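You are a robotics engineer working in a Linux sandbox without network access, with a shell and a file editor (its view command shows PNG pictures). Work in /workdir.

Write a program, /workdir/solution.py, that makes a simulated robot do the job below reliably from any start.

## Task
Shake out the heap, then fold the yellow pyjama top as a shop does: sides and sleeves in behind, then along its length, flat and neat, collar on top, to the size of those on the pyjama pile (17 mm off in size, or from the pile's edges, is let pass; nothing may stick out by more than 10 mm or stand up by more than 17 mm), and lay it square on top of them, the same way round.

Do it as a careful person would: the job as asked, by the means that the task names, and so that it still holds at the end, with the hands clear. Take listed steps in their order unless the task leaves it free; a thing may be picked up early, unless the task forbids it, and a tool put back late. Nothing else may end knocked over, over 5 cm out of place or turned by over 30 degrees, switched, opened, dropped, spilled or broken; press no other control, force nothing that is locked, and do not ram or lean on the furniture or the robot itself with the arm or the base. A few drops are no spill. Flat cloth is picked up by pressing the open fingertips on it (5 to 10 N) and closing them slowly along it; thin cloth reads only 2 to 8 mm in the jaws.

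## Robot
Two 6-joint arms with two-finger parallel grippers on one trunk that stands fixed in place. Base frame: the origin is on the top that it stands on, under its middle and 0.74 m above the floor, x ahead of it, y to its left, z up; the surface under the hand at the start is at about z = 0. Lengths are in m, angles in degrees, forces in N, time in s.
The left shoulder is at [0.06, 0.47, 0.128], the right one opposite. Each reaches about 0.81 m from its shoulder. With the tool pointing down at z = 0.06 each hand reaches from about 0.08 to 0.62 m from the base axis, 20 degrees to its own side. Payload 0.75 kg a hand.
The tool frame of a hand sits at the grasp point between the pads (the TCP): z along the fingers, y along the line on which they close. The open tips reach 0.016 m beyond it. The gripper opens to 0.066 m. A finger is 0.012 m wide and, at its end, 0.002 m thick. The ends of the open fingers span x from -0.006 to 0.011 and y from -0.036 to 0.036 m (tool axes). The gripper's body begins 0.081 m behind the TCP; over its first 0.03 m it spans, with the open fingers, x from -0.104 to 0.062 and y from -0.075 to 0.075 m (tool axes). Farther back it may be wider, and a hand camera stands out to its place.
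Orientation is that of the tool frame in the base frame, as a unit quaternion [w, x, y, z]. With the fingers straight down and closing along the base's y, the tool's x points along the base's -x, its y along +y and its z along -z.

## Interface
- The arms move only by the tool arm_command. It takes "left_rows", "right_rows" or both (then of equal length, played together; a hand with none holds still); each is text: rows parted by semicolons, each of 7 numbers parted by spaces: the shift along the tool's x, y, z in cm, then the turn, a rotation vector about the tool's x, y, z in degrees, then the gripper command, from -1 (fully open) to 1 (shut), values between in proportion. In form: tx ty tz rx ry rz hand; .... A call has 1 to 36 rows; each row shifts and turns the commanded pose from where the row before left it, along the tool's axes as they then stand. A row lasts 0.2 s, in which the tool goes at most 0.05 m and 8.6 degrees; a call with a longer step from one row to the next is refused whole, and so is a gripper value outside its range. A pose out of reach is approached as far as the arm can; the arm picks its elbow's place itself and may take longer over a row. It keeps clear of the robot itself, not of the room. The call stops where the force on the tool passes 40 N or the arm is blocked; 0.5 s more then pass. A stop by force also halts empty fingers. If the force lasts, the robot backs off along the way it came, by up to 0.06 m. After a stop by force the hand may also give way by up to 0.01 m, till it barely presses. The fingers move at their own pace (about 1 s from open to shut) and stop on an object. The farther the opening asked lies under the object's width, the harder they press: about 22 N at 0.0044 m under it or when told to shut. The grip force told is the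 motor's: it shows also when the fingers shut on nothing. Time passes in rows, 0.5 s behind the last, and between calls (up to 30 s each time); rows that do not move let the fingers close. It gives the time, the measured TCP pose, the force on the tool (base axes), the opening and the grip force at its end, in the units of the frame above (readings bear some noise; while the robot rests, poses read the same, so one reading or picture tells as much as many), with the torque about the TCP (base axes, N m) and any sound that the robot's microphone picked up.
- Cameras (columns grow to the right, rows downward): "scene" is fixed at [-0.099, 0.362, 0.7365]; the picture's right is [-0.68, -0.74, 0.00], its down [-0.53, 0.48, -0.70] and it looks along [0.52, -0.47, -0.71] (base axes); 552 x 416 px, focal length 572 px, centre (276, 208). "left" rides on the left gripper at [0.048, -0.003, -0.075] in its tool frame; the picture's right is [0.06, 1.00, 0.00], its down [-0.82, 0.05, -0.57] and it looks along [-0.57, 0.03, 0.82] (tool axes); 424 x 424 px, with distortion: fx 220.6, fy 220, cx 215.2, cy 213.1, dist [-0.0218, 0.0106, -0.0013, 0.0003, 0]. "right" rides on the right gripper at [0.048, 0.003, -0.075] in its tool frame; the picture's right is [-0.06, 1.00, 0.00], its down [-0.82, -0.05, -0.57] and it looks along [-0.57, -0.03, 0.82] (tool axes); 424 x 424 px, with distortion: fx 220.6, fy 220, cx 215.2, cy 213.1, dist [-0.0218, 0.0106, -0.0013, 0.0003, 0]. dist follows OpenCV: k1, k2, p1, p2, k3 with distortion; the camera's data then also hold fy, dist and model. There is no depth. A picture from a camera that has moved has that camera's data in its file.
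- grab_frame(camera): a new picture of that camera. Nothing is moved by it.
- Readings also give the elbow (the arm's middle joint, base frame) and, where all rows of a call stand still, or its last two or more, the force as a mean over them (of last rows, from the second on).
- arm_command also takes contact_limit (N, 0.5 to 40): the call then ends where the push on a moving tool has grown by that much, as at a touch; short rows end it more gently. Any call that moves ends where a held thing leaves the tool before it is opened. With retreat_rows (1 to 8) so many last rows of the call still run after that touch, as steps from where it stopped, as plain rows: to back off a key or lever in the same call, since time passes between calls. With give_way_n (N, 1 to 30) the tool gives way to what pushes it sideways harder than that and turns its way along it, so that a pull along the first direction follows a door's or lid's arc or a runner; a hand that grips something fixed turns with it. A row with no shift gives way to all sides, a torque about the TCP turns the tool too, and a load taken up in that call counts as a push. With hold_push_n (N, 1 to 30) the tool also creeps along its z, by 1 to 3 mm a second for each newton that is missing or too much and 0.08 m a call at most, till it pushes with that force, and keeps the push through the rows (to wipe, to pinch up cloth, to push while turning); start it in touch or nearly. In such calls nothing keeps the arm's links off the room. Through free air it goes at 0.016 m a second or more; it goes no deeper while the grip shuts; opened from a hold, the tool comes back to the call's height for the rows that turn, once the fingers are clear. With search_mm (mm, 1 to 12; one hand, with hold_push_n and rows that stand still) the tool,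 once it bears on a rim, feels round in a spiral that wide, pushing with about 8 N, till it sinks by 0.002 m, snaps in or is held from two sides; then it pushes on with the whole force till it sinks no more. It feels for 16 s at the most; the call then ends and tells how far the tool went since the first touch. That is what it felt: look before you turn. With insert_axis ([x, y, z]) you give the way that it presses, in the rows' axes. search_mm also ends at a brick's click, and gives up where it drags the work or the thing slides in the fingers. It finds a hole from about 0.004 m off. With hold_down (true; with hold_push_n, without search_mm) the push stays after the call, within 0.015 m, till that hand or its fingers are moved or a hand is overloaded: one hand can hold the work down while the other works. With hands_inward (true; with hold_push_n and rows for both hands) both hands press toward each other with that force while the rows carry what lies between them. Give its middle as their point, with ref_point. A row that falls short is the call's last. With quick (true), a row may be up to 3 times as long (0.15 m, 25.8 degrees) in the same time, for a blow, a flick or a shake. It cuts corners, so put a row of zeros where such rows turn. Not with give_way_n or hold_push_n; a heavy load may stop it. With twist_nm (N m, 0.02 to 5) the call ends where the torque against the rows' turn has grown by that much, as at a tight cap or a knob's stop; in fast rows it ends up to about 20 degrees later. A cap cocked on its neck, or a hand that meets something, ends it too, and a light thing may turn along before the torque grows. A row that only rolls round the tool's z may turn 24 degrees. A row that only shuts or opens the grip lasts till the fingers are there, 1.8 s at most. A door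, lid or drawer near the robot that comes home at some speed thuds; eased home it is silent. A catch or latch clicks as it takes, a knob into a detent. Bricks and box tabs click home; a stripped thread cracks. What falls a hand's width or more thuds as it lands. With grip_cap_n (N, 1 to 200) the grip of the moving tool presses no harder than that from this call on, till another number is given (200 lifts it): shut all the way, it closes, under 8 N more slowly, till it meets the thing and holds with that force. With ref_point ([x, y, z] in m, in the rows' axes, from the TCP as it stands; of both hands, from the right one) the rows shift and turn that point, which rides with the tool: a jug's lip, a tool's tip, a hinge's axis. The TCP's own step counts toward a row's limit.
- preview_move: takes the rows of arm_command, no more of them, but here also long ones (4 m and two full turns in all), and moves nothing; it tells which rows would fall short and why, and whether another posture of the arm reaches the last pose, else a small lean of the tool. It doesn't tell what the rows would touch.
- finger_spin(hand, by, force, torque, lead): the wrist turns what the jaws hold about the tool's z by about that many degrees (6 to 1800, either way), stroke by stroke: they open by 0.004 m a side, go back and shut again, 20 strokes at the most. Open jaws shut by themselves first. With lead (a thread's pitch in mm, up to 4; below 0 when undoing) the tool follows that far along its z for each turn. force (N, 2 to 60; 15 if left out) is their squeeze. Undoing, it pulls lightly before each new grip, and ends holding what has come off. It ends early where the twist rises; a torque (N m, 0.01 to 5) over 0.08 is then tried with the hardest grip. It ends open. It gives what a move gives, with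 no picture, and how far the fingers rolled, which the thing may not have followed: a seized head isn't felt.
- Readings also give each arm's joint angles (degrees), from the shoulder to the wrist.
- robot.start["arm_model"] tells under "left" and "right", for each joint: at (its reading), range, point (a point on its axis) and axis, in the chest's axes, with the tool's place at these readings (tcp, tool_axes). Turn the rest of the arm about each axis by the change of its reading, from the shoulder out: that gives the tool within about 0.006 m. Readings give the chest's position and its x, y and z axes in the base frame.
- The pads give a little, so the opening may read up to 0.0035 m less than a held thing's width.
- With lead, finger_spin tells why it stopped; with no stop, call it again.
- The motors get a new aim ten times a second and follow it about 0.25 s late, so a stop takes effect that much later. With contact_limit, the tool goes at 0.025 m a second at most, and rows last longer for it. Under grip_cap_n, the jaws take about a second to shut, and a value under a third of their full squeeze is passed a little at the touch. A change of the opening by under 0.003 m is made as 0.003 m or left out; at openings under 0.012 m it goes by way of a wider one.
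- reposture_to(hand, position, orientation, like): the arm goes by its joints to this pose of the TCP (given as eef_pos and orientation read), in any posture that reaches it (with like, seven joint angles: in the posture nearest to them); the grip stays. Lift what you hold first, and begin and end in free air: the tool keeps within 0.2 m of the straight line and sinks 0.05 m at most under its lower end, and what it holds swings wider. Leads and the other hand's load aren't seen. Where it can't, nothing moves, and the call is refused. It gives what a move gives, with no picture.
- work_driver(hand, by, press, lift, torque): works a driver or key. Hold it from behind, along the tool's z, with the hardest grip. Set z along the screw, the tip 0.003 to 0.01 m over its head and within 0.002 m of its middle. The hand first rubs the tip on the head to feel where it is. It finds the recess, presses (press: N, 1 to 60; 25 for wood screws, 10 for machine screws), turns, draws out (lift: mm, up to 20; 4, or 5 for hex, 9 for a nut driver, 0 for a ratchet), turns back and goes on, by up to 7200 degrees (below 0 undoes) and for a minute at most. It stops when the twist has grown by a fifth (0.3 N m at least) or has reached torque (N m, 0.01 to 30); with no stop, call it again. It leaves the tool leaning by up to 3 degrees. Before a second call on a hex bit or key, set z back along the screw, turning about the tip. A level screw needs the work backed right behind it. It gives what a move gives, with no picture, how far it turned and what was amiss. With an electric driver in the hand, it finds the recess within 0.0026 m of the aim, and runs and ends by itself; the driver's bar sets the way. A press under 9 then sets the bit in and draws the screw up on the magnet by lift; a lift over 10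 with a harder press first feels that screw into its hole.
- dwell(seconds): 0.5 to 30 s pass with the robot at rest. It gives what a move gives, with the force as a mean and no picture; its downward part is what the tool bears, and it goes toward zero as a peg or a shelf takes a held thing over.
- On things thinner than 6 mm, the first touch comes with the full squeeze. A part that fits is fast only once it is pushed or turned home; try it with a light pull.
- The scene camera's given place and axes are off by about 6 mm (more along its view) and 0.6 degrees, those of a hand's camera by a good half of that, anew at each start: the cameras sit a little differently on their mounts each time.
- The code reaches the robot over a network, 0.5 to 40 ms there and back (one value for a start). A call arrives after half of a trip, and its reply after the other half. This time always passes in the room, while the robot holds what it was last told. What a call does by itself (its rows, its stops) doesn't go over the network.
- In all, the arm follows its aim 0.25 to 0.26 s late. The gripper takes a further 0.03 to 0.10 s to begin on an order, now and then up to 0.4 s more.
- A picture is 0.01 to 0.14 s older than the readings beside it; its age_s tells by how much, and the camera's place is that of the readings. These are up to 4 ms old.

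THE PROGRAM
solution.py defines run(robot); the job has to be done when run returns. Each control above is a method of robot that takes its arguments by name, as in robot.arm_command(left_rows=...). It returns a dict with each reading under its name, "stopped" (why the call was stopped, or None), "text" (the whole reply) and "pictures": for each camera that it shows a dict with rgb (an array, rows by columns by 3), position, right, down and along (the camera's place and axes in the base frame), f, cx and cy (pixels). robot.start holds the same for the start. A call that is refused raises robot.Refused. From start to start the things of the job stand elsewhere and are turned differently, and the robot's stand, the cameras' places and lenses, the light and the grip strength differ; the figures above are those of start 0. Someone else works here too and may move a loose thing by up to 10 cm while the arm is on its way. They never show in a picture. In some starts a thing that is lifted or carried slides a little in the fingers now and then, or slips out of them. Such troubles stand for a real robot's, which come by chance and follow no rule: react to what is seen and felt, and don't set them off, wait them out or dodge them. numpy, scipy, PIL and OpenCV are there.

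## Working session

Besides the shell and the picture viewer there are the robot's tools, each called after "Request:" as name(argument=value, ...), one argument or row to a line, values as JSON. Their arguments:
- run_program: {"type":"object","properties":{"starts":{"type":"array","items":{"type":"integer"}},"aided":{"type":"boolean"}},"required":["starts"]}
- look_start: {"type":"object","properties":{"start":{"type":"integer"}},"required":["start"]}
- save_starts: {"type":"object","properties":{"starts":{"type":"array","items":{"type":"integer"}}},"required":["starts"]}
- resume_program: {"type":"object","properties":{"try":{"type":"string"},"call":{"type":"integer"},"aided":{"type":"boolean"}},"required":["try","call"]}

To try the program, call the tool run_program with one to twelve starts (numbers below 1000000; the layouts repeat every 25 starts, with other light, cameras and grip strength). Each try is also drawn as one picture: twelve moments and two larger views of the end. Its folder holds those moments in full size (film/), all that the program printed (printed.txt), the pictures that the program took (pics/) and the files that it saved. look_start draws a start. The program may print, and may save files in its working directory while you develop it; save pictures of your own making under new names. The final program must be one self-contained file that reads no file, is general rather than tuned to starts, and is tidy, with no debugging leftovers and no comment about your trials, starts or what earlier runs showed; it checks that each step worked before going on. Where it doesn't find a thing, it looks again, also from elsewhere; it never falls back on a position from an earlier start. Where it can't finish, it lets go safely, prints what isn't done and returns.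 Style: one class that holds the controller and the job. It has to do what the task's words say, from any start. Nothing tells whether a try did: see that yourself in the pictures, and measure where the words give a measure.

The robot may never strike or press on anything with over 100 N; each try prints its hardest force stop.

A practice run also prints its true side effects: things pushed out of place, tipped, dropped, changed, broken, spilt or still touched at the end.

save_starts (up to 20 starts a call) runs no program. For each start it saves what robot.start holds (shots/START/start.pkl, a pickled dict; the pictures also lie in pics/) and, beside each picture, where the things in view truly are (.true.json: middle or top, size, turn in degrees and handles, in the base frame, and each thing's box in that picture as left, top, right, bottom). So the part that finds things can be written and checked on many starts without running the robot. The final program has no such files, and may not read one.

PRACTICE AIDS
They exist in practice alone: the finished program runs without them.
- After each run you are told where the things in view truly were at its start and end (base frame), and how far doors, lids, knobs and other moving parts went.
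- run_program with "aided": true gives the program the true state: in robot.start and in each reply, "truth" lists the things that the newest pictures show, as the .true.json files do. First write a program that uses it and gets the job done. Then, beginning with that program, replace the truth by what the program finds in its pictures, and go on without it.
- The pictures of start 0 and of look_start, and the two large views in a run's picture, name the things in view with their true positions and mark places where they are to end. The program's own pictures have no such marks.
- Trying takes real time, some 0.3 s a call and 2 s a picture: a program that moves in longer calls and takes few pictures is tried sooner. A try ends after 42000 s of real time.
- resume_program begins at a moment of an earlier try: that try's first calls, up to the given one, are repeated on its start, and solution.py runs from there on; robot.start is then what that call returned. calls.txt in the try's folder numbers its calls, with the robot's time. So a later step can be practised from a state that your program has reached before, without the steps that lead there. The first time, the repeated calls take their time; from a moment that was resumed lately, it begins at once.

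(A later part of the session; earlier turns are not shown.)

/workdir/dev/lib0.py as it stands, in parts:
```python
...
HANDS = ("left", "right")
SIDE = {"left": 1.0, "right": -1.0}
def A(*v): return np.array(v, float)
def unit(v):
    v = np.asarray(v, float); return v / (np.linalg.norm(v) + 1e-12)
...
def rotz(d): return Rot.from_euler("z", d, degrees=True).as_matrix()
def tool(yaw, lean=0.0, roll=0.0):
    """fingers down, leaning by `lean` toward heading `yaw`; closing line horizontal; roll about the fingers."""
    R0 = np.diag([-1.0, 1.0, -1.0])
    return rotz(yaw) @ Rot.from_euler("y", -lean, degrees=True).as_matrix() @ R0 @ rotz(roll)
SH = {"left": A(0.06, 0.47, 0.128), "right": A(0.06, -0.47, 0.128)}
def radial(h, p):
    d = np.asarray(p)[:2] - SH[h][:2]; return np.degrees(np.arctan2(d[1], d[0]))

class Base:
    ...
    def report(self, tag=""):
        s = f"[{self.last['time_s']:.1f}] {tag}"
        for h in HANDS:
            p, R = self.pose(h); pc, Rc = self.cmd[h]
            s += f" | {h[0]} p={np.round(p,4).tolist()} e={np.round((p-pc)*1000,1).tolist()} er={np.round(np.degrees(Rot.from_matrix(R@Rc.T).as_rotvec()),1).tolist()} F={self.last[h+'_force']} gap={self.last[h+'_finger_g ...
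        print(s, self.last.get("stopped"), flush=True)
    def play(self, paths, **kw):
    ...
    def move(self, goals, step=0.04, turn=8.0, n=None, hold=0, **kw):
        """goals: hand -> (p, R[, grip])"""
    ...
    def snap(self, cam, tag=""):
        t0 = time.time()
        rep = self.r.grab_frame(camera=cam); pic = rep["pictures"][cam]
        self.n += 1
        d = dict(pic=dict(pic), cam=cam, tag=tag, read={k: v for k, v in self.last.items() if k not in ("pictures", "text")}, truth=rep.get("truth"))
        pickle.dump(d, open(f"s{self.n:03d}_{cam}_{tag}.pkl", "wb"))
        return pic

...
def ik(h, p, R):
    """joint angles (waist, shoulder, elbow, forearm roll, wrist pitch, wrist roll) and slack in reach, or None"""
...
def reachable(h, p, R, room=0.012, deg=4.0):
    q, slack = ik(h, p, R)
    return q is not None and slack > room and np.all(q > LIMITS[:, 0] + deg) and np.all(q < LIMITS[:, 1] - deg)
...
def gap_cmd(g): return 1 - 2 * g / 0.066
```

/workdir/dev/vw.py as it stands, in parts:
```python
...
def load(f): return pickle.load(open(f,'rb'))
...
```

View /workdir/pics/v.png

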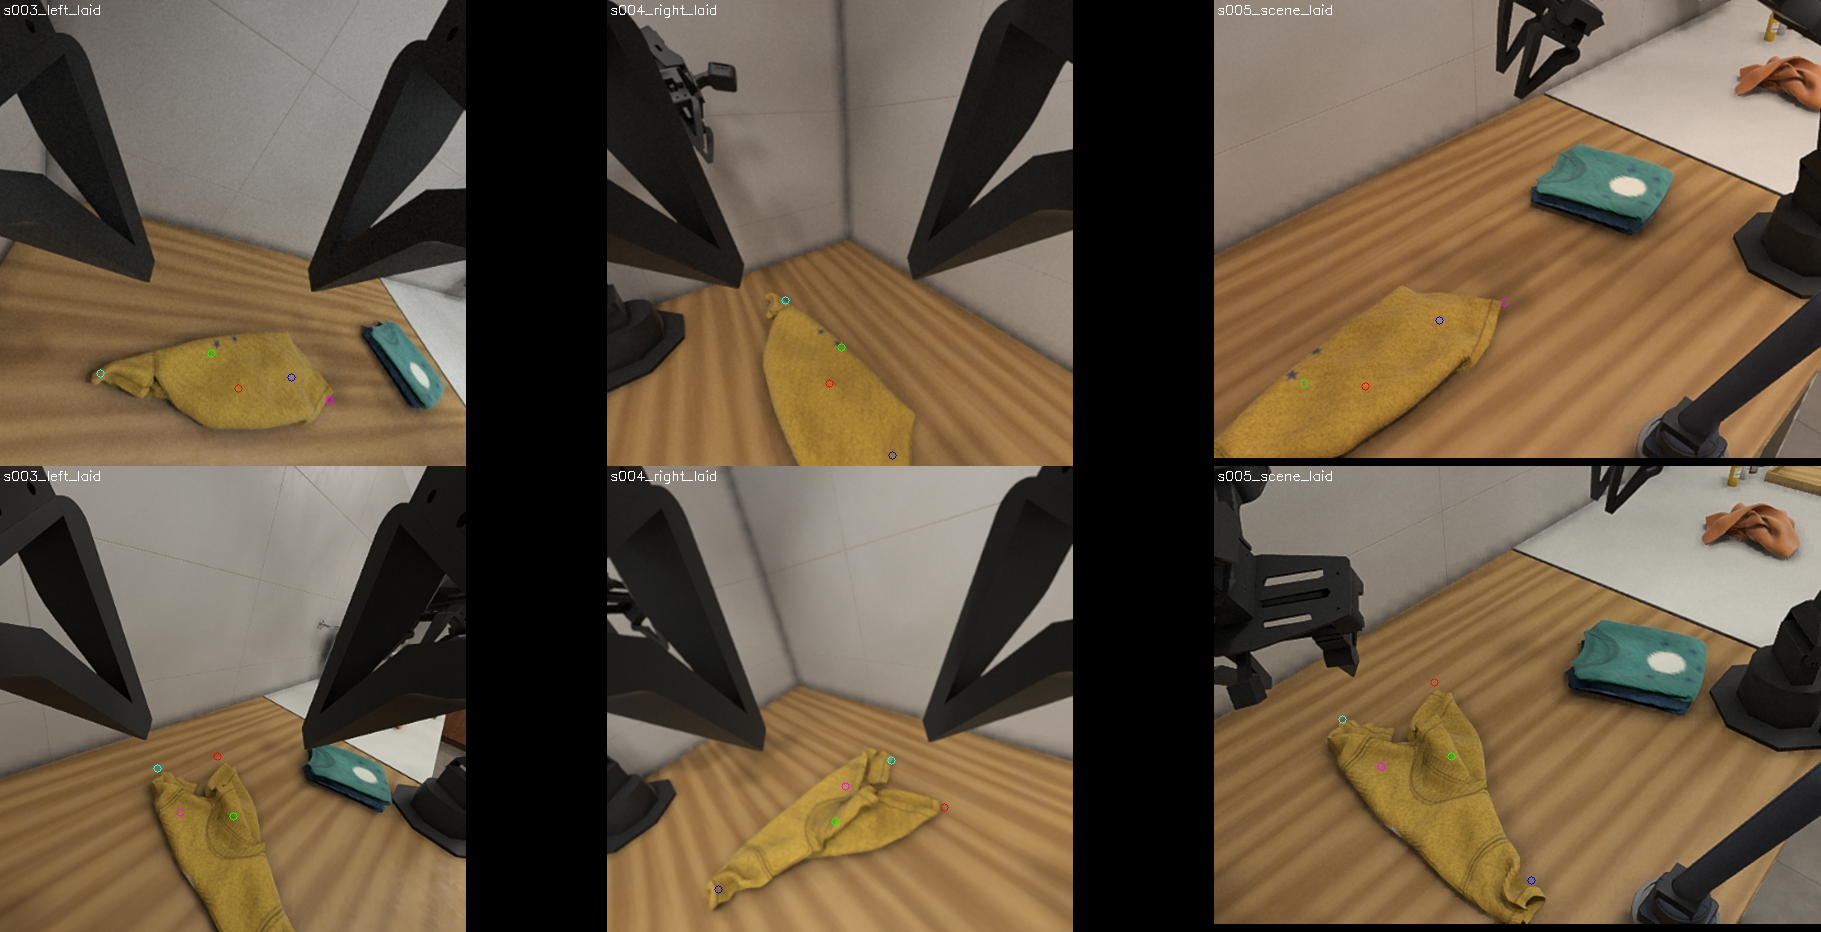

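```bash
cd /workdir/dev
cat >> lib0.py <<'EOF'

def _box(x, y, z, n):
    return np.stack(np.meshgrid(np.linspace(*x, n[0]), np.linspace(*y, n[1]), np.linspace(*z, n[2])), -1).reshape(-1, 3)
BOXES = [((-0.015, 0.015), (-0.045, 0.045), (-0.08, 0.016)), ((-0.035, 0.062), (-0.075, 0.075), (-0.112, -0.075)),
         ((-0.125, 0.03), (-0.035, 0.035), (-0.17, -0.08)), ((-0.04, 0.04), (-0.04, 0.04), (-0.24, -0.11))]
HULL = np.vstack([_box(*b, (4, 4, 3)) for b in BOXES])
def clearance(a, b):
    best = 9.0
    for (p, R), (q, S) in ((a, b), (b, a)):
        L = (HULL @ R.T + p - q) @ S
        for box in BOXES:
            lo, hi = np.array(box).T
            best = min(best, np.linalg.norm(np.maximum(0, np.maximum(lo - L, L - hi)), axis=1).min())
    return best
def near_pose(h, p, yaw, lean):
    """reachable orientation nearest to (yaw, lean)"""
    r = radial(h, p); best = None
    for f in np.linspace(0, 1, 11):
        y = yaw + f * ((r - yaw + 180) % 360 - 180)
        for l in sorted(range(-40, 121, 2), key=lambda l: abs(l - lean)):
            if reachable(h, p, tool(y, l), 0.015, 5):
                c = abs(l - lean) + abs(y - yaw)
                if best is None or c < best[0]: best = (c, tool(y, l))
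                break
    return best[1]
def view_pose(h, p, target, tilt=0, roll=0):
    z = unit(np.asarray(target) - p); r = radial(h, p)
    x = -A(np.cos(np.radians(r)), np.sin(np.radians(r)), 0); x = unit(x - z * (x @ z))
    return np.stack([x, np.cross(z, x), z], 1) @ rotz(roll) @ Rot.from_euler("y", tilt, degrees=True).as_matrix()
def overview(b, c, tag, dy=0.17):
    goals = {}
    for h in HANDS:
        p = A(c[0] - 0.04, c[1] + SIDE[h] * dy, 0.40)
        for k in range(20):
            R = view_pose(h, p, A(c[0], c[1], 0), 8)
            if reachable(h, p, R): break
            p = p + 0.015 * unit(SH[h] + A(0, 0, 0.15) - p)
        goals[h] = (p, R, -1)
    b.move(goals, step=0.05, turn=8.5)
    for c in ("left", "right", "scene"): b.snap(c, tag)
def through(b, ways, step=0.045, turn=8.3, **kw):
    """ways: list of {hand: (p,R[,grip])[, 'n': rows]} played in one call"""
    paths = {h: [] for w in ways for h in w if h in HANDS}
    cur = {h: (*b.cmd[h], b.grip[h]) for h in paths}
    for w in ways:
        m = w.get("n", 1); nxt = {}
        for h in paths:
            g = w.get(h, (None, None)); p, R, g0 = cur[h]
            nxt[h] = (p if g[0] is None else np.asarray(g[0], float), R if g[1] is None else g[1], g[2] if len(g) > 2 else g0)
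            m = max(m, int(np.ceil(np.linalg.norm(nxt[h][0] - p) / w.get("step", step))), int(np.ceil(np.degrees(Rot.from_matrix(R.T @ nxt[h][1]).magnitude()) / turn)))
        for h in paths:
            p, R, g0 = cur[h]; q, S, g1 = nxt[h]; v = Rot.from_matrix(R.T @ S).as_rotvec()
            paths[h] += [(p + (q - p) * s, R @ Rot.from_rotvec(v * s).as_matrix(), g0 + (g1 - g0) * s) for s in np.arange(1, m + 1) / m]
        cur = nxt
    for h in paths:
        bad = [i for i, (p, R, g) in enumerate(paths[h]) if not reachable(h, p, R, 0.004, 1)]
        if bad: print("WARN unreachable", h, bad, len(paths[h]))
    if len(paths) == 2:
        c = min(clearance(l[:2], r[:2]) for l, r in zip(paths["left"], paths["right"]))
        if c < 0.015: print("WARN clearance", round(c, 3))
    return b.play(paths, **kw)
def pinch_poses(spec):
    """spec: hand -> (xy, closing heading); the least leaning poses that keep the hands apart"""
    opts = {}
    for h, (xy, ch) in spec.items():
        opts[h] = []
        for flip in (0, 180):
            for lean in range(-50, 51, 5):
                R = tool(ch - 90 + flip, lean); p = A(*xy, 0) - 0.016 * R[:, 2]
                if reachable(h, p - A(0, 0, 0.015), R) and reachable(h, p + A(0, 0, 0.08), R) and (HULL @ R.T + p)[48:, 2].min() > 0.012:
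                    opts[h].append((abs(lean) + 0.25 * abs(ik(h, p, R)[0][5]), p, R))
        opts[h].sort(key=lambda o: o[0])
    if len(spec) == 1: return {h: o[0][1:] for h, o in opts.items()}
    for c, l, r in sorted(((l[0] + r[0], l[1:], r[1:]) for l in opts["left"] for r in opts["right"]), key=lambda o: o[0]):
        if clearance(l, r) > 0.03: return {"left": l, "right": r}
def pinch(b, spec, opening=0.05, depth=0.014, rows=4, z0=0.13, snap=False, tag="p"):
    P = pinch_poses(spec); g = {h: gap_cmd(opening[h] if isinstance(opening, dict) else opening) for h in spec}; U = A(0, 0, 1)
    through(b, [{h: (p + z0 * U, R, g[h]) for h, (p, R) in P.items()}, {h: (p + 0.02 * U, R) for h, (p, R) in P.items()},
                {"n": 3, **{h: (p - depth * U, R) for h, (p, R) in P.items()}}]); b.report("pressed")
    if snap:
        for h in spec: b.snap(h, tag + "0")
    through(b, [{"n": rows, **{h: (p - (depth + 0.002) * U, R, 1.0) for h, (p, R) in P.items()}}]); b.report("closed")
    if snap:
        for h in spec: b.snap(h, tag + "1")
    return P
EOF
cat > e4.py <<'EOF'
KEYS = {0.3538: 0, 0.2828: 1, 0.2896: 2, 0.3096: 3, 0.2728: 4, 0.3109: 5, 0.2957: 6, 0.3384: 7, 0.3044: 8, 0.2927: 9, 0.302: 10, 0.3157: 11}
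def calib(b, seed):
    rng = np.random.default_rng(seed)
    park = {"left": (A(0.28, 0.42, 0.25), tool(-10, 0)), "right": (A(0.28, -0.42, 0.25), tool(10, 0))}
    b.move(park, step=0.05, turn=8.5)
    for h in HANDS:
        k = 0
        while k < 16:
            p = A(rng.uniform(0.18, 0.55), SIDE[h] * rng.uniform(-0.05, 0.35), rng.uniform(0.17, 0.42))
            t = A(0.29, 0.05, 0.03) if (h == "left" or k % 2) else A(0.36, -0.25, 0.0)
            R = view_pose(h, p, t + rng.normal(0, 0.03, 3), rng.uniform(0, 25), rng.uniform(-80, 80))
            if -R[2, 2] < 0.6: continue
            p0, R0 = b.cmd[h]; v = Rot.from_matrix(R0.T @ R).as_rotvec()
            if not all(reachable(h, p0 + (p - p0) * s, R0 @ Rot.from_rotvec(v * s).as_matrix()) and abs(ik(h, p0 + (p - p0) * s, R0 @ Rot.from_rotvec(v * s).as_matrix())[0][4]) > 20 for s in np.linspace(0.1, 1, 10)): continue
            b.move({h: (p, R)}, step=0.05, turn=8.5, hold=1); b.snap(h, "cal"); k += 1
            if k % 4 == 0: b.snap("scene", "cal")
        b.move({h: park[h]}, step=0.05, turn=8.5)
def probe(b):
    for xy, lean in (((0.25, 0.27), 0), ((0.58, 0.2), 20)):
        P = {h: A(xy[0], SIDE[h] * xy[1] + (0.1 if h == "right" else 0), 0.016) for h in HANDS}
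        Rs = {h: tool(radial(h, P[h]), lean + 8 * (h == "right")) for h in HANDS}
        if lean == 0: P["right"] = A(0.16, -0.15, 0.016)
        b.move({h: (P[h] + A(0, 0, 0.15), Rs[h]) for h in HANDS}); b.move({h: (P[h] + A(0, 0, 0.02), Rs[h]) for h in HANDS}); b.report("probe")
        for d in (0.0, -0.007, -0.014, -0.021, -0.028):
            b.move({h: (P[h] + A(0, 0, d), Rs[h]) for h in HANDS}, n=2); b.report(f"probe {d}")
        b.move({h: (P[h] + A(0, 0, 0.2), Rs[h]) for h in HANDS})
def run(robot):
    b = Base(robot); T0 = time.time()
    s = KEYS[min(KEYS, key=lambda k: abs(k - robot.start["left_eef_pos"][0]))]
    heapB = s in (2, 5, 8, 9, 11)
    if s in (0, 1, 2, 5): calib(b, s)
    if s in (3, 4, 6, 8): probe(b)
    L, Rr = (A(0.228, 0.137), 10), (A(0.350, -0.033), 130); op = {"left": 0.05, "right": 0.04}
    if heapB:
        m = A(0.570, 0.097); L, Rr = (m - Rr[0], Rr[1]), (m - L[0], L[1]); op = {"left": 0.04, "right": 0.05}
    print("T", time.time() - T0, b.last["time_s"]); T0 = time.time()
    P = pinch(b, {"left": L, "right": Rr}, op, depth=(0.014, 0.019)[s % 2], rows=(4, 2, 6)[s % 3], z0=0.15, snap=True)
    span = (0.43, 0.45, 0.47, 0.45)[s % 4]; mode = ("toward", "away", "toward", "away", "left", "right")[s % 6]
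    def both(c, z, span, head=90, lean=40):
        u = A(np.cos(np.radians(head)), np.sin(np.radians(head)), 0); w = {}
        for h in HANDS:
            p = A(*c, z) + SIDE[h] * span / 2 * u
            w[h] = (p, near_pose(h, p, head - 90 - SIDE[h] * 75, lean))
        return w
    c = (0.36, 0.05)
    through(b, [{"n": 2, **{h: (b.cmd[h][0] + A(0, 0, 0.06), None) for h in HANDS}}, both(c, 0.25, 0.33, lean=30), both(c, 0.48, span)]); b.report("up"); b.snap("scene", "up")
    w = both(c, 0.48, span); ways = []
    for dx in (0.09, -0.09, 0.09, -0.09, 0.0):
        ways.append({"step": 0.15, **{h: (w[h][0] + A(dx * 0.7, 0, -0.02), None) for h in HANDS}})
    through(b, ways + [{"n": 3}], quick=True); b.report("shaken")
    for cam in ("scene", "left", "right"): b.snap(cam, "shaken")
    if mode in ("toward", "left"):
        through(b, [both((0.58, 0.05), 0.40, span), both((0.55, 0.05), 0.33, span), both((0.2, 0.05), 0.035, span)])
    else:
        through(b, [both((0.16, 0.05), 0.42, span), both((0.19, 0.05), 0.33, span), both((0.54, 0.05), 0.035, span)])
    b.report("laid"); b.snap("scene", "down")
    through(b, [{"n": 3, **{h: (b.cmd[h][0] + A(0, 0, 0.002), None, -0.2) for h in HANDS}}, {h: (b.cmd[h][0] + A(0, SIDE[h] * 0.04, 0.08), None) for h in HANDS}])
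    overview(b, (0.38, 0.05), "laid")
    print("\n" * 3 + " " * 1400); print(s, mode, span, "real", round(time.time() - T0))
EOF
cat > fake.py <<'EOF'
"""kinematic stand-in: checks rows and reach only"""
import pickle, sys, os, numpy as np
from scipy.spatial.transform import Rotation as Rot
class Fake:
    class Refused(Exception): pass
    def __init__(s, n):
        s.start = pickle.load(open(f'/workdir/shots/{n}/start.pkl', 'rb')); s.cur = dict(s.start); s.t = 0
        s.P = {h: (np.array(s.start[h + '_eef_pos']), Rot.from_quat(np.roll(s.start[h + '_orientation'], -1))) for h in ('left', 'right')}
    def arm_command(s, quick=False, **kw):
        for h in ('left', 'right'):
            if h + '_rows' not in kw: continue
            p, R = s.P[h]; rows = [np.array(r.split(), float) for r in kw[h + '_rows'].split(';')]; k = 3 if quick else 1
            assert len(rows) <= 36
            for r in rows:
                assert np.linalg.norm(r[:3]) <= 5.001 * k and np.linalg.norm(r[3:6]) <= 8.6 * k and abs(r[6]) <= 1, r
                p = p + R.apply(r[:3] / 100); R = R * Rot.from_rotvec(r[3:6], degrees=True)
            s.P[h] = (p, R); s.cur[h + '_eef_pos'] = list(p); s.cur[h + '_orientation'] = list(np.roll(R.as_quat(), 1)); s.cur[h + '_finger_gap'] = max(0.004, 0.033 * (1 - r[6]))
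        s.t += 0.5 + 0.2 * len(rows); s.cur['time_s'] = s.t
        return dict(s.cur)
    def grab_frame(s, camera): return dict(s.cur)
if __name__ == '__main__':
    os.makedirs('/tmp/fk', exist_ok=True); os.chdir('/tmp/fk'); ns = {}; exec(open('/workdir/solution.py').read(), ns)
    for n in sys.argv[1:]:
        r = Fake(int(n)); ns['run'](r); print('sim time', r.t)
EOF
cat lib0.py e4.py > ../solution.py; python3 fake.py 0 1 2 3 4 5 6 7 8 9 10 11 | grep -v '^\[' | grep -v '^ *$'
```

```text
T 0.17571640014648438 89.1
WARN unreachable right [0, 2] 8
0 toward 0.43 real 0
sim time 107.39999999999999
T 0.18677258491516113 82.9
WARN unreachable right [0, 2] 8
1 away 0.45 real 0
sim time 100.6
T 0.1838817596435547 82.89999999999999
WARN unreachable right [0, 2] 8
2 toward 0.47 real 0
sim time 103.60000000000001
T 0.012881040573120117 20.4
WARN unreachable right [0, 2] 8
3 away 0.45 real 0
sim time 38.50000000000001
T 0.010617494583129883 19.799999999999997
WARN unreachable right [0, 2] 8
4 left 0.43 real 0
sim time 37.699999999999996
T 0.17496967315673828 87.7
WARN unreachable right [0, 2] 8
5 right 0.45 real 0
sim time 108.2
T 0.011919975280761719 19.799999999999997
WARN unreachable right [0, 2] 8
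6 toward 0.47 real 0
sim time 38.1
T 1.049041748046875e-05 0.0
WARN unreachable right [0, 2] 8
7 away 0.45 real 0
sim time 17.900000000000002
T 0.011535167694091797 19.799999999999997
WARN unreachable right [0, 2] 8
8 toward 0.43 real 0
sim time 40.1
T 2.0265579223632812e-05 0.0
WARN unreachable right [0, 2] 8
9 away 0.45 real 0
sim time 20.300000000000004
T 1.1205673217773438e-05 0.0
WARN unreachable right [0, 2] 8
10 left 0.47 real 0
sim time 18.099999999999998
T 1.71661376953125e-05 0.0
WARN unreachable right [0, 2] 8
11 right 0.45 real 0
sim time 20.700000000000003
```

```bash
cd /workdir/dev && python3 - <<'EOF'
s=open('e4.py').read()
s=s.replace("c = (0.36, 0.05)\n","c = (0.33, 0.03)\n").replace('both(c, 0.48, span)]); b.report("up")','both(c, 0.48, span, lean=56)]); b.report("up")').replace("w = both(c, 0.48, span);","w = both(c, 0.48, span, lean=56);")
s=s.replace('("toward", "away", "toward", "away", "left", "right")[s % 6]','("toward", "away", "away")[s % 3]')
open('e4.py','w').write(s)
EOF
cat lib0.py e4.py > ../solution.py; python3 fake.py 0 1 2 3 4 5 6 7 8 9 10 11 | grep WARN
```

```text
(no output)
```

Request:
run_program(
  starts=[0,1,2,3,4,5,6,7,8,9,10,11],
)

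```text
start 0: the program ran to its end; ended at 115 s after 94 calls; force stops 0; side effects: none; picture: runs/008_start0/film.png
truly, at the start (base frame, m): yellow pyjama top middle [0.288, 0.057, 0.032], its own corners (two of the hem, then the upper outer ends) [[0.209, 0.053, 0.001], [0.281, 0.062, 0.001], [0.337, -0.041, 0.001], [0.233, 0.134, 0.001]], the middle of its top edge [0.372, 0.035, 0.005], 20% lying open; folded pyjama top middle [0.374, -0.37, 0.031], turned -88.0 degrees; folded pyjama top middle [0.384, -0.365, 0.01], turned -91.0 degrees
truly, at the end (base frame, m): yellow pyjama top middle [0.292, 0.038, 0.007], its own corners (two of the hem, then the upper outer ends) [[0.486, 0.182, 0.005], [0.467, -0.124, 0.002], [0.224, -0.185, 0.018], [0.203, 0.26, 0.016]], the middle of its top edge [0.32, 0.043, 0.006], 66% lying open; folded pyjama top middle [0.374, -0.37, 0.031], turned -88.0 degrees; folded pyjama top middle [0.384, -0.365, 0.01], turned -91.0 degrees
81] e=[5.6, -6.5, 16.6] er=[-1.5, -1.4, -0.0] F=[-0.7, 1.7, 14.7] gap=0.0488 | r p=[0.3557, -0.0275, 0.0248] e=[5.7, 5.5, 22.8] er=[2.1, -1.1, 0.1] F=[0.8, -0.6, 20.4] gap=0.0389 None
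[99.9] closed | l p=[0.2354, 0.133, 0.0178] e=[8.1, -8.1, 18.3] er=[-2.1, -1.8, -0.2] F=[1.7, 2.2, 19.4] gap=0.0037 | r p=[0.3529, -0.0235, 0.0242] e=[2.9, 9.5, 24.2] er=[2.5, -1.3, 0.2] F=[-2.0, 1.2, 17.3] gap=0.0033 None
[103.3] up | l p=[0.3266, 0.2447, 0.4818] e=[-3.4, -0.3, 1.8] er=[0.5, -0.4, -0.7] F=[-2.1, -0.1, -3.8] gap=0.0035 | r p=[0.3377, -0.1858, 0.4704] e=[7.7, -0.8, -9.6] er=[-0.2, 1.1, -0.2] F=[-0.9, 0.7, -3.7] gap=0.0031 None
[105.5] shaken | l p=[0.3252, 0.2455, 0.4626] e=[-4.8, 0.5, 2.6] er=[0.1, -0.0, -0.2] F=[-2.7, 0.1, -4.0] gap=0.0035 | r p=[0.3318, -0.1924, 0.4619] e=[1.8, -7.4, 1.9] er=[0.7, 0.1, -0.2] F=[-3.5, -0.3, -4.6] gap=0.0031 None
[110.5] laid | l p=[0.2045, 0.2624, 0.042] e=[4.5, -2.6, 7.0] er=[-0.1, -0.5, -0.6] F=[1.9, -1.2, 0.8] gap=0.0035 | r p=[0.2063, -0.162, 0.0429] e=[6.3, 3.0, 7.9] er=[1.4, -0.7, 0.2] F=[0.9, 0.4, 0.6] gap=0.0031 None



                                                                                                                                                                                                                                                                                                                                                                                                                                                                                                                                                                                                                                                                                                                                                                                                                                                                                                                                                                                                                                                                                                                                                                                                                                                                                                                                                                                                                                                        
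0 toward 0.43 real 745

start 1: the program ran to its end; ended at 103 s after 94 calls; force stops 1, the hardest at 52 N; side effects: pressed on wall right with the arm or base; picture: runs/008_start1/film.png
truly, at the start (base frame, m): yellow pyjama top middle [0.288, 0.057, 0.032], its own corners (two of the hem, then the upper outer ends) [[0.209, 0.053, 0.001], [0.281, 0.062, 0.001], [0.337, -0.041, 0.001], [0.233, 0.134, 0.001]], the middle of its top edge [0.372, 0.035, 0.005], 20% lying open; folded pyjama top middle [0.317, -0.428, 0.031], turned -75.0 degrees; folded pyjama top middle [0.326, -0.415, 0.01], turned -77.0 degrees
truly, at the end (base frame, m): yellow pyjama top middle [0.227, -0.03, 0.015], its own corners (two of the hem, then the upper outer ends) [[0.214, 0.165, 0.003], [0.238, -0.08, 0.002], [0.267, -0.264, 0.018], [0.17, 0.145, 0.011]], the middle of its top edge [0.31, -0.03, 0.002], 37% lying open
 er=[-3.3, -2.2, 0.2] F=[2.9, 1.0, 20.0] gap=0.0052 | r p=[0.3525, -0.0255, 0.0195] e=[2.5, 7.5, 24.5] er=[2.3, -1.2, -0.1] F=[0.3, 2.3, 19.0] gap=0.0029 None
[95.2] up | l p=[0.3292, 0.2564, 0.4753] e=[-0.8, 1.4, -4.7] er=[-0.1, 0.4, -0.3] F=[-2.5, -1.9, -3.5] gap=0.0036 | r p=[0.3328, -0.1934, 0.4737] e=[2.8, 1.6, -6.3] er=[-0.3, 1.3, 0.1] F=[-0.5, 2.5, -2.1] gap=0.0026 None
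[97.4] shaken | l p=[0.3256, 0.2543, 0.4585] e=[-4.4, -0.7, -1.5] er=[-0.2, 0.4, -0.1] F=[-2.8, -2.5, -5.0] gap=0.0036 | r p=[0.3288, -0.1963, 0.4671] e=[-1.2, -1.3, 7.1] er=[0.6, 0.3, -0.2] F=[-3.3, 1.0, -4.0] gap=0.0026 None
STOP stopped in row 6 (left hand): the arm was blocked (upper arm on something outside); the commanded pose is now the measured one
[99.1] laid | l p=[0.2022, 0.2706, 0.425] e=[0.0, 0.0, 0.0] er=[0.0, 0.0, 0.0] F=[1.1, 0.5, -4.5] gap=0.0036 | r p=[0.1904, -0.1766, 0.426] e=[0.0, 0.0, 0.0] er=[0.0, 0.0, 0.0] F=[-1.7, -1.1, -3.4] gap=0.0026 stopped in row 6 (left hand): the arm was blocked (upper arm on something outside); the commanded pose is now the measured one



                                                                                                                                                                                                                                                                                                                                                                                                                                                                                                                                                                                                                                                                                                                                                                                                                                                                                                                                                                                                                                                                                                                                                                                                                                                                                                                                                                                                                                                        
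1 away 0.45 real 475

start 2: the program ran to its end; ended at 107 s after 94 calls; force stops 0; side effects: pj top is still touched; pressed on wall right with the arm or base; picture: runs/008_start2/film.png
truly, at the start (base frame, m): yellow pyjama top middle [0.282, 0.039, 0.032], its own corners (two of the hem, then the upper outer ends) [[0.361, 0.044, 0.001], [0.289, 0.035, 0.001], [0.233, 0.137, 0.001], [0.337, -0.038, 0.001]], the middle of its top edge [0.198, 0.061, 0.005], 20% lying open; folded pyjama top middle [0.385, -0.43, 0.031], turned -69.0 degrees; folded pyjama top middle [0.393, -0.422, 0.01], turned -71.0 degrees
truly, at the end (base frame, m): yellow pyjama top middle [0.204, 0.293, 0.021], its own corners (two of the hem, then the upper outer ends) [[0.255, 0.269, 0.004], [0.17, 0.464, 0.018], [0.119, 0.236, 0.016], [0.173, 0.17, 0.004]], the middle of its top edge [0.188, 0.383, 0.002], 29% lying open
 -2.2, -0.5] F=[3.3, -3.8, 23.8] gap=0.0075 | r p=[0.3448, -0.0373, 0.0177] e=[2.1, 6.8, 18.2] er=[2.2, -0.9, -0.3] F=[-1.7, -0.9, 16.4] gap=0.0036 None
[99.0] up | l p=[0.3281, 0.2617, 0.4766] e=[-1.9, -3.3, -3.4] er=[0.1, 0.0, -0.8] F=[-1.5, -1.6, -4.2] gap=0.0053 | r p=[0.3376, -0.2048, 0.4672] e=[7.6, 0.2, -12.8] er=[-0.5, 1.4, -0.2] F=[0.7, 1.2, -2.0] gap=0.0032 None
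[101.1] shaken | l p=[0.3227, 0.2617, 0.4609] e=[-7.3, -3.3, 0.9] er=[-0.1, 0.1, -0.6] F=[-3.0, -1.0, -4.2] gap=0.0053 | r p=[0.3265, -0.2089, 0.4594] e=[-3.5, -3.9, -0.6] er=[0.4, 0.4, -0.3] F=[-2.6, 0.8, -5.1] gap=0.0032 None
STOP stopped in row 6 (left hand): the arm was blocked (upper arm on something outside); the commanded pose is now the measured one
[102.8] laid | l p=[0.2139, 0.2893, 0.4062] e=[0.0, 0.0, 0.0] er=[0.0, 0.0, 0.0] F=[-0.2, -1.9, -3.1] gap=0.0051 | r p=[0.1876, -0.1881, 0.4225] e=[0.0, 0.0, 0.0] er=[0.0, 0.0, 0.0] F=[-0.8, 0.8, -4.1] gap=0.0032 stopped in row 6 (left hand): the arm was blocked (upper arm on something outside); the commanded pose is now the measured one



                                                                                                                                                                                                                                                                                                                                                                                                                                                                                                                                                                                                                                                                                                                                                                                                                                                                                                                                                                                                                                                                                                                                                                                                                                                                                                                                                                                                                                                        
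2 away 0.47 real 926

start 3: the program ran to its end; ended at 42 s after 35 calls; force stops 5, the hardest at 54 N; side effects: none; picture: runs/008_start3/film.png
truly, at the start (base frame, m): yellow pyjama top middle [0.288, 0.057, 0.032], its own corners (two of the hem, then the upper outer ends) [[0.209, 0.053, 0.001], [0.281, 0.062, 0.001], [0.337, -0.041, 0.001], [0.233, 0.134, 0.001]], the middle of its top edge [0.372, 0.035, 0.005], 20% lying open; folded pyjama top middle [0.266, -0.358, 0.031], turned -59.0 degrees; folded pyjama top middle [0.271, -0.353, 0.01], turned -61.0 degrees
truly, at the end (base frame, m): yellow pyjama top middle [0.302, 0.044, 0.006], its own corners (two of the hem, then the upper outer ends) [[0.503, 0.18, 0.002], [0.478, -0.134, 0.002], [0.21, -0.163, 0.01], [0.211, 0.262, 0.023]], the middle of its top edge [0.329, 0.05, 0.006], 70% lying open; folded pyjama top middle [0.266, -0.358, 0.031], turned -59.0 degrees; folded pyjama top middle [0.271, -0.353, 0.01], turned -61.0 degrees
e commanded pose is now the measured one
[27.0] closed | l p=[0.2396, 0.1388, 0.0154] e=[0.0, 0.0, 0.0] er=[0.0, 0.0, 0.0] F=[-0.5, 0.0, 6.4] gap=0.0043 | r p=[0.3529, -0.0257, 0.0196] e=[0.0, 0.0, 0.0] er=[0.0, 0.0, 0.0] F=[-0.3, -1.3, 5.6] gap=0.003 stopped in row 4 (left hand): the force on the tool passed its limit at 40 N (the readings are from after the stop); the commanded pose is now the measured one
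[30.4] up | l p=[0.329, 0.258, 0.4785] e=[-1.0, 3.0, -1.5] er=[0.2, 0.1, -0.0] F=[-2.4, -0.2, -4.9] gap=0.0041 | r p=[0.3328, -0.1981, 0.4723] e=[2.8, -3.1, -7.7] er=[-0.2, 1.1, 0.1] F=[-1.1, 0.4, -2.8] gap=0.003 None
[32.6] shaken | l p=[0.3303, 0.2575, 0.4586] e=[0.3, 2.5, -1.4] er=[-0.3, 0.3, 0.3] F=[-1.9, -1.2, -4.3] gap=0.0041 | r p=[0.3258, -0.201, 0.4596] e=[-4.2, -6.0, -0.4] er=[0.6, -0.2, 0.1] F=[-2.0, -0.1, -4.3] gap=0.003 None
[37.6] laid | l p=[0.2031, 0.2731, 0.0389] e=[3.1, -1.9, 3.9] er=[-0.5, -0.1, -0.2] F=[1.9, -1.2, -0.6] gap=0.0041 | r p=[0.2035, -0.1731, 0.0436] e=[3.5, 1.9, 8.6] er=[1.3, -1.4, 0.5] F=[0.4, 0.5, -0.2] gap=0.003 None



                                                                                                                                                                                                                                                                                                                                                                                                                                                                                                                                                                                                                                                                                                                                                                                                                                                                                                                                                                                                                                                                                                                                                                                                                                                                                                                                                                                                                                                        
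3 toward 0.45 real 580

start 4: the program ran to its end; ended at 37 s after 35 calls; force stops 5, the hardest at 63 N; side effects: none; picture: runs/008_start4/film.png
truly, at the start (base frame, m): yellow pyjama top middle [0.288, 0.057, 0.032], its own corners (two of the hem, then the upper outer ends) [[0.209, 0.053, 0.001], [0.281, 0.062, 0.001], [0.337, -0.041, 0.001], [0.233, 0.134, 0.001]], the middle of its top edge [0.372, 0.035, 0.005], 20% lying open; folded pyjama top middle [0.457, -0.412, 0.031], turned -117.0 degrees; folded pyjama top middle [0.466, -0.408, 0.01], turned -119.0 degrees
truly, at the end (base frame, m): yellow pyjama top middle [0.224, 0.053, 0.014], its own corners (two of the hem, then the upper outer ends) [[0.266, 0.184, 0.002], [0.308, -0.074, 0.002], [0.235, -0.168, 0.009], [0.199, 0.265, 0.016]], the middle of its top edge [0.276, 0.058, 0.016], 36% lying open
.0025 stopped in row 2 (left hand): the force on the tool passed its limit at 63 N (the readings are from after the stop); the commanded pose is now the measured one
[29.0] up | l p=[0.3303, 0.2509, 0.4788] e=[0.3, 5.9, -1.2] er=[-0.1, 0.3, 0.4] F=[-3.7, -0.2, -4.0] gap=0.0039 | r p=[0.3335, -0.1888, 0.478] e=[3.5, -3.8, -2.0] er=[0.1, 0.6, 0.0] F=[-0.7, -0.2, -3.1] gap=0.0024 None
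[31.2] shaken | l p=[0.332, 0.2524, 0.4636] e=[2.0, 7.4, 3.6] er=[-0.4, 0.5, 0.4] F=[-2.9, 0.5, -4.1] gap=0.0039 | r p=[0.3299, -0.189, 0.4624] e=[-0.1, -4.0, 2.4] er=[0.6, 0.0, -0.2] F=[-2.3, -0.4, -4.7] gap=0.0024 None
STOP stopped in row 6 (left hand): the arm was blocked (upper arm on something outside); the commanded pose is now the measured one
[32.8] laid | l p=[0.2021, 0.2628, 0.424] e=[0.0, 0.0, 0.0] er=[0.0, 0.0, 0.0] F=[0.3, 1.3, -3.4] gap=0.0039 | r p=[0.1896, -0.1707, 0.4259] e=[0.0, 0.0, 0.0] er=[0.0, 0.0, 0.0] F=[-1.7, -1.6, -3.5] gap=0.0024 stopped in row 6 (left hand): the arm was blocked (upper arm on something outside); the commanded pose is now the measured one



                                                                                                                                                                                                                                                                                                                                                                                                                                                                                                                                                                                                                                                                                                                                                                                                                                                                                                                                                                                                                                                                                                                                                                                                                                                                                                                                                                                                                                                        
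4 away 0.43 real 468

start 5: the program ran to its end; ended at 100 s after 94 calls; force stops 1, the hardest at 40 N; side effects: none; picture: runs/008_start5/film.png
truly, at the start (base frame, m): yellow pyjama top middle [0.282, 0.039, 0.032], its own corners (two of the hem, then the upper outer ends) [[0.361, 0.043, 0.001], [0.289, 0.034, 0.001], [0.233, 0.137, 0.001], [0.337, -0.038, 0.001]], the middle of its top edge [0.198, 0.061, 0.005], 20% lying open; folded pyjama top middle [0.359, -0.411, 0.031], turned -77.0 degrees; folded pyjama top middle [0.369, -0.399, 0.01], turned -80.0 degrees
truly, at the end (base frame, m): yellow pyjama top middle [0.174, 0.034, 0.018], its own corners (two of the hem, then the upper outer ends) [[0.141, -0.094, 0.002], [0.159, 0.178, 0.001], [0.151, 0.251, 0.008], [0.173, -0.185, 0.007]], the middle of its top edge [0.1, 0.026, 0.002], 33% lying open
, 0.0] er=[0.0, 0.0, 0.0] F=[0.7, 0.4, 4.6] gap=0.0236 stopped in row 3 (left hand): the held thing left the tool; the commanded pose is now the measured one
[91.7] up | l p=[0.3295, 0.2599, 0.4782] e=[-0.5, 4.9, -1.8] er=[-0.4, -0.1, 0.0] F=[-2.3, -0.4, -4.0] gap=0.0034 | r p=[0.3316, -0.1965, 0.4707] e=[1.6, -1.5, -9.3] er=[-0.5, 0.9, 0.1] F=[0.4, 0.4, -2.9] gap=0.0046 None
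[93.8] shaken | l p=[0.3323, 0.2592, 0.4621] e=[2.3, 4.2, 2.1] er=[-0.6, 0.2, 0.1] F=[-2.6, -0.7, -4.8] gap=0.0034 | r p=[0.3269, -0.1984, 0.4645] e=[-3.1, -3.4, 4.5] er=[0.5, -0.3, -0.1] F=[-3.2, 0.0, -4.2] gap=0.0046 None
STOP stopped in row 6 (left hand): the arm was blocked (upper arm on something outside); the commanded pose is now the measured one
[95.5] laid | l p=[0.1962, 0.2725, 0.4214] e=[0.0, 0.0, 0.0] er=[0.0, 0.0, 0.0] F=[-0.9, -0.1, -2.4] gap=0.0034 | r p=[0.1867, -0.1764, 0.4258] e=[0.0, 0.0, 0.0] er=[0.0, 0.0, 0.0] F=[-1.1, -1.7, -4.3] gap=0.0046 stopped in row 6 (left hand): the arm was blocked (upper arm on something outside); the commanded pose is now the measured one



                                                                                                                                                                                                                                                                                                                                                                                                                                                                                                                                                                                                                                                                                                                                                                                                                                                                                                                                                                                                                                                                                                                                                                                                                                                                                                                                                                                                                                                        
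5 away 0.45 real 491

start 6: the program ran to its end; ended at 42 s after 35 calls; force stops 5, the hardest at 65 N; side effects: none; picture: runs/008_start6/film.png
truly, at the start (base frame, m): yellow pyjama top middle [0.288, 0.057, 0.032], its own corners (two of the hem, then the upper outer ends) [[0.209, 0.053, 0.001], [0.281, 0.062, 0.001], [0.337, -0.041, 0.001], [0.233, 0.134, 0.001]], the middle of its top edge [0.372, 0.035, 0.005], 20% lying open; folded pyjama top middle [0.373, -0.425, 0.031], turned -90.0 degrees; folded pyjama top middle [0.383, -0.422, 0.01], turned -92.0 degrees
truly, at the end (base frame, m): yellow pyjama top middle [0.279, 0.036, 0.007], its own corners (two of the hem, then the upper outer ends) [[0.474, 0.175, 0.009], [0.457, -0.139, 0.003], [0.2, -0.179, 0.016], [0.189, 0.258, 0.019]], the middle of its top edge [0.305, 0.042, 0.006], 69% lying open
he commanded pose is now the measured one
[26.5] closed | l p=[0.2292, 0.1368, 0.0201] e=[0.0, 0.0, 0.0] er=[0.0, 0.0, 0.0] F=[1.2, 0.4, 4.6] gap=0.0035 | r p=[0.3517, -0.0281, 0.0182] e=[0.0, 0.0, 0.0] er=[0.0, 0.0, 0.0] F=[-1.0, -0.9, 5.1] gap=0.0042 stopped in row 4 (left hand): the force on the tool passed its limit at 49 N (the readings are from after the stop); the commanded pose is now the measured one
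[30.0] up | l p=[0.3263, 0.2704, 0.4783] e=[-3.7, 5.4, -1.7] er=[0.1, -0.2, 0.0] F=[-2.5, -1.6, -3.0] gap=0.0035 | r p=[0.3322, -0.2084, 0.4758] e=[2.2, -3.4, -4.2] er=[-0.3, 0.9, -0.0] F=[-0.8, 1.2, -2.5] gap=0.004 None
[32.1] shaken | l p=[0.3312, 0.2678, 0.4531] e=[1.2, 2.8, -6.9] er=[-0.4, 0.0, 0.0] F=[-2.2, 0.4, -3.0] gap=0.0035 | r p=[0.3269, -0.2035, 0.4624] e=[-3.1, 1.5, 2.4] er=[0.7, -0.1, -0.1] F=[-2.9, 0.5, -4.8] gap=0.004 None
[37.1] laid | l p=[0.2027, 0.2824, 0.0378] e=[2.7, -2.6, 2.8] er=[-0.6, -0.3, -0.1] F=[1.4, -0.2, 0.5] gap=0.0035 | r p=[0.2046, -0.1785, 0.044] e=[4.6, 6.5, 9.0] er=[1.5, -1.1, 0.2] F=[0.6, 0.2, 0.6] gap=0.0037 None



                                                                                                                                                                                                                                                                                                                                                                                                                                                                                                                                                                                                                                                                                                                                                                                                                                                                                                                                                                                                                                                                                                                                                                                                                                                                                                                                                                                                                                                        
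6 toward 0.47 real 644

start 7: the program ran to its end; ended at 16 s after 19 calls; force stops 2, the hardest at 63 N; side effects: none; picture: runs/008_start7/film.png
truly, at the start (base frame, m): yellow pyjama top middle [0.288, 0.057, 0.032], its own corners (two of the hem, then the upper outer ends) [[0.209, 0.053, 0.001], [0.281, 0.062, 0.001], [0.337, -0.041, 0.001], [0.233, 0.134, 0.001]], the middle of its top edge [0.372, 0.035, 0.005], 20% lying open; folded pyjama top middle [0.347, -0.354, 0.031], turned -61.0 degrees; folded pyjama top middle [0.353, -0.349, 0.01], turned -64.0 degrees
truly, at the end (base frame, m): yellow pyjama top middle [0.214, 0.087, 0.014], its own corners (two of the hem, then the upper outer ends) [[0.251, 0.219, 0.002], [0.299, -0.028, 0.002], [0.217, -0.133, 0.005], [0.178, 0.292, 0.011]], the middle of its top edge [0.267, 0.096, 0.024], 36% lying open; folded pyjama top middle [0.347, -0.354, 0.031], turned -61.0 degrees; folded pyjama top middle [0.353, -0.349, 0.01], turned -64.0 degrees
0034 stopped in row 2 (left hand): the force on the tool passed its limit at 47 N (the readings are from after the stop); the commanded pose is now the measured one
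[8.5] up | l p=[0.3296, 0.2575, 0.4768] e=[-0.4, 2.5, -3.2] er=[0.3, 0.5, -0.3] F=[-2.1, 0.1, -4.5] gap=0.0038 | r p=[0.331, -0.1992, 0.4746] e=[1.0, -4.2, -5.4] er=[0.1, 0.9, -0.2] F=[-0.9, 1.2, -2.4] gap=0.0032 None
[10.6] shaken | l p=[0.3247, 0.2562, 0.4617] e=[-5.3, 1.2, 1.7] er=[0.2, 0.7, -0.1] F=[-2.0, -0.4, -2.1] gap=0.0038 | r p=[0.327, -0.1948, 0.46] e=[-3.0, 0.2, 0.0] er=[0.6, -0.1, -0.1] F=[-3.2, -0.7, -3.6] gap=0.0032 None
STOP stopped in row 6 (left hand): the arm was blocked (upper arm on something outside); the commanded pose is now the measured one
[12.2] laid | l p=[0.1962, 0.2712, 0.4241] e=[0.0, 0.0, 0.0] er=[0.0, 0.0, 0.0] F=[0.0, 0.4, -1.5] gap=0.0038 | r p=[0.1886, -0.1784, 0.4228] e=[0.0, 0.0, 0.0] er=[0.0, 0.0, 0.0] F=[-1.4, -1.9, -3.3] gap=0.0032 stopped in row 6 (left hand): the arm was blocked (upper arm on something outside); the commanded pose is now the measured one



                                                                                                                                                                                                                                                                                                                                                                                                                                                                                                                                                                                                                                                                                                                                                                                                                                                                                                                                                                                                                                                                                                                                                                                                                                                                                                                                                                                                                                                        
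7 away 0.45 real 460

start 8: the program ran to its end; ended at 46 s after 35 calls; force stops 3, the hardest at 55 N; side effects: none; picture: runs/008_start8/film.png
truly, at the start (base frame, m): yellow pyjama top middle [0.282, 0.039, 0.032], its own corners (two of the hem, then the upper outer ends) [[0.361, 0.043, 0.001], [0.289, 0.034, 0.001], [0.233, 0.137, 0.001], [0.337, -0.038, 0.001]], the middle of its top edge [0.198, 0.061, 0.005], 20% lying open; folded pyjama top middle [0.44, -0.411, 0.031], turned -89.0 degrees; folded pyjama top middle [0.45, -0.408, 0.01], turned -92.0 degrees
truly, at the end (base frame, m): yellow pyjama top middle [0.194, 0.026, 0.02], its own corners (two of the hem, then the upper outer ends) [[0.195, -0.111, 0.001], [0.175, 0.162, 0.001], [0.2, 0.238, 0.001], [0.201, -0.182, 0.012]], the middle of its top edge [0.157, 0.013, 0.003], 27% lying open
r=[-2.1, -1.3, 0.1] F=[0.7, -1.4, 16.9] gap=0.0059 | r p=[0.3418, -0.0347, 0.0186] e=[-0.9, 9.4, 19.1] er=[2.0, -0.6, -0.0] F=[-4.1, -2.4, 15.9] gap=0.0031 None
[37.2] up | l p=[0.3294, 0.2487, 0.4798] e=[-0.6, 3.7, -0.2] er=[0.4, -0.1, -0.0] F=[-2.2, 0.3, -4.0] gap=0.0023 | r p=[0.3334, -0.1825, 0.4694] e=[3.4, 2.5, -10.6] er=[-0.7, 0.9, 0.4] F=[-0.2, 0.2, -2.6] gap=0.0031 None
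[39.4] shaken | l p=[0.3271, 0.251, 0.4606] e=[-2.9, 6.0, 0.6] er=[0.2, 0.3, 0.0] F=[-2.3, 0.0, -3.4] gap=0.0023 | r p=[0.3251, -0.1843, 0.4549] e=[-4.9, 0.7, -5.1] er=[0.1, -0.0, 0.3] F=[-3.5, 0.2, -4.0] gap=0.0031 None
STOP stopped in row 5 (left hand): the arm was blocked (upper arm on something outside); the commanded pose is now the measured one
[40.9] laid | l p=[0.2042, 0.2608, 0.4262] e=[0.0, 0.0, 0.0] er=[0.0, 0.0, 0.0] F=[-1.0, -0.2, -2.7] gap=0.0023 | r p=[0.1944, -0.1659, 0.4232] e=[0.0, 0.0, 0.0] er=[0.0, 0.0, 0.0] F=[-0.7, -2.1, -2.9] gap=0.0031 stopped in row 5 (left hand): the arm was blocked (upper arm on something outside); the commanded pose is now the measured one



                                                                                                                                                                                                                                                                                                                                                                                                                                                                                                                                                                                                                                                                                                                                                                                                                                                                                                                                                                                                                                                                                                                                                                                                                                                                                                                                                                                                                                                        
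8 away 0.43 real 763

start 9: the program ran to its end; ended at 33 s after 19 calls; force stops 0; side effects: none; picture: runs/008_start9/film.png
truly, at the start (base frame, m): yellow pyjama top middle [0.282, 0.039, 0.032], its own corners (two of the hem, then the upper outer ends) [[0.361, 0.043, 0.001], [0.289, 0.034, 0.001], [0.233, 0.137, 0.001], [0.337, -0.038, 0.001]], the middle of its top edge [0.198, 0.061, 0.005], 20% lying open; folded pyjama top middle [0.285, -0.353, 0.031], turned -92.0 degrees; folded pyjama top middle [0.295, -0.352, 0.01], turned -95.0 degrees
truly, at the end (base frame, m): yellow pyjama top middle [0.297, 0.064, 0.008], its own corners (two of the hem, then the upper outer ends) [[0.459, -0.076, 0.029], [0.487, 0.219, 0.002], [0.204, 0.279, 0.001], [0.195, -0.155, 0.009]], the middle of its top edge [0.283, 0.066, 0.002], 68% lying open; folded pyjama top middle [0.285, -0.353, 0.031], turned -92.0 degrees; folded pyjama top middle [0.295, -0.352, 0.01], turned -95.0 degrees
=[6.2, -6.2, 18.1] er=[-1.7, -1.2, -0.1] F=[-2.3, 7.3, 27.3] gap=0.0391 | r p=[0.3485, -0.0346, 0.0256] e=[5.8, 9.5, 29.1] er=[2.7, -1.8, -0.4] F=[0.1, -2.7, 27.4] gap=0.0497 None
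[12.8] closed | l p=[0.2292, 0.1188, 0.0155] e=[9.2, -11.2, 20.5] er=[-3.0, -2.1, -0.2] F=[1.9, -0.7, 23.0] gap=0.005 | r p=[0.345, -0.0323, 0.0238] e=[2.3, 11.8, 29.3] er=[3.3, -1.5, -0.2] F=[-3.4, -2.5, 20.7] gap=0.0043 None
[16.7] up | l p=[0.3262, 0.2573, 0.4809] e=[-3.8, 2.3, 0.9] er=[0.1, -0.2, -0.2] F=[-2.6, -0.8, -4.0] gap=0.0038 | r p=[0.3336, -0.1974, 0.4712] e=[3.6, -2.4, -8.8] er=[-0.2, 1.1, -0.1] F=[0.2, 1.2, -3.5] gap=0.0034 None
[18.9] shaken | l p=[0.3339, 0.2557, 0.463] e=[3.9, 0.7, 3.0] er=[-0.1, -0.0, -0.1] F=[-1.5, -1.0, -3.9] gap=0.0038 | r p=[0.3218, -0.2005, 0.4624] e=[-8.2, -5.5, 2.4] er=[0.6, 0.0, -0.2] F=[-3.7, -0.4, -5.3] gap=0.0034 None
[23.9] laid | l p=[0.205, 0.2719, 0.0389] e=[5.0, -3.1, 3.9] er=[-0.4, -0.6, -0.5] F=[2.4, -0.9, -0.1] gap=0.0038 | r p=[0.2042, -0.1712, 0.0418] e=[4.2, 3.8, 6.8] er=[1.5, -1.0, 0.3] F=[1.2, -0.1, 0.3] gap=0.0034 None



                                                                                                                                                                                                                                                                                                                                                                                                                                                                                                                                                                                                                                                                                                                                                                                                                                                                                                                                                                                                                                                                                                                                                                                                                                                                                                                                                                                                                                                        
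9 toward 0.45 real 1032

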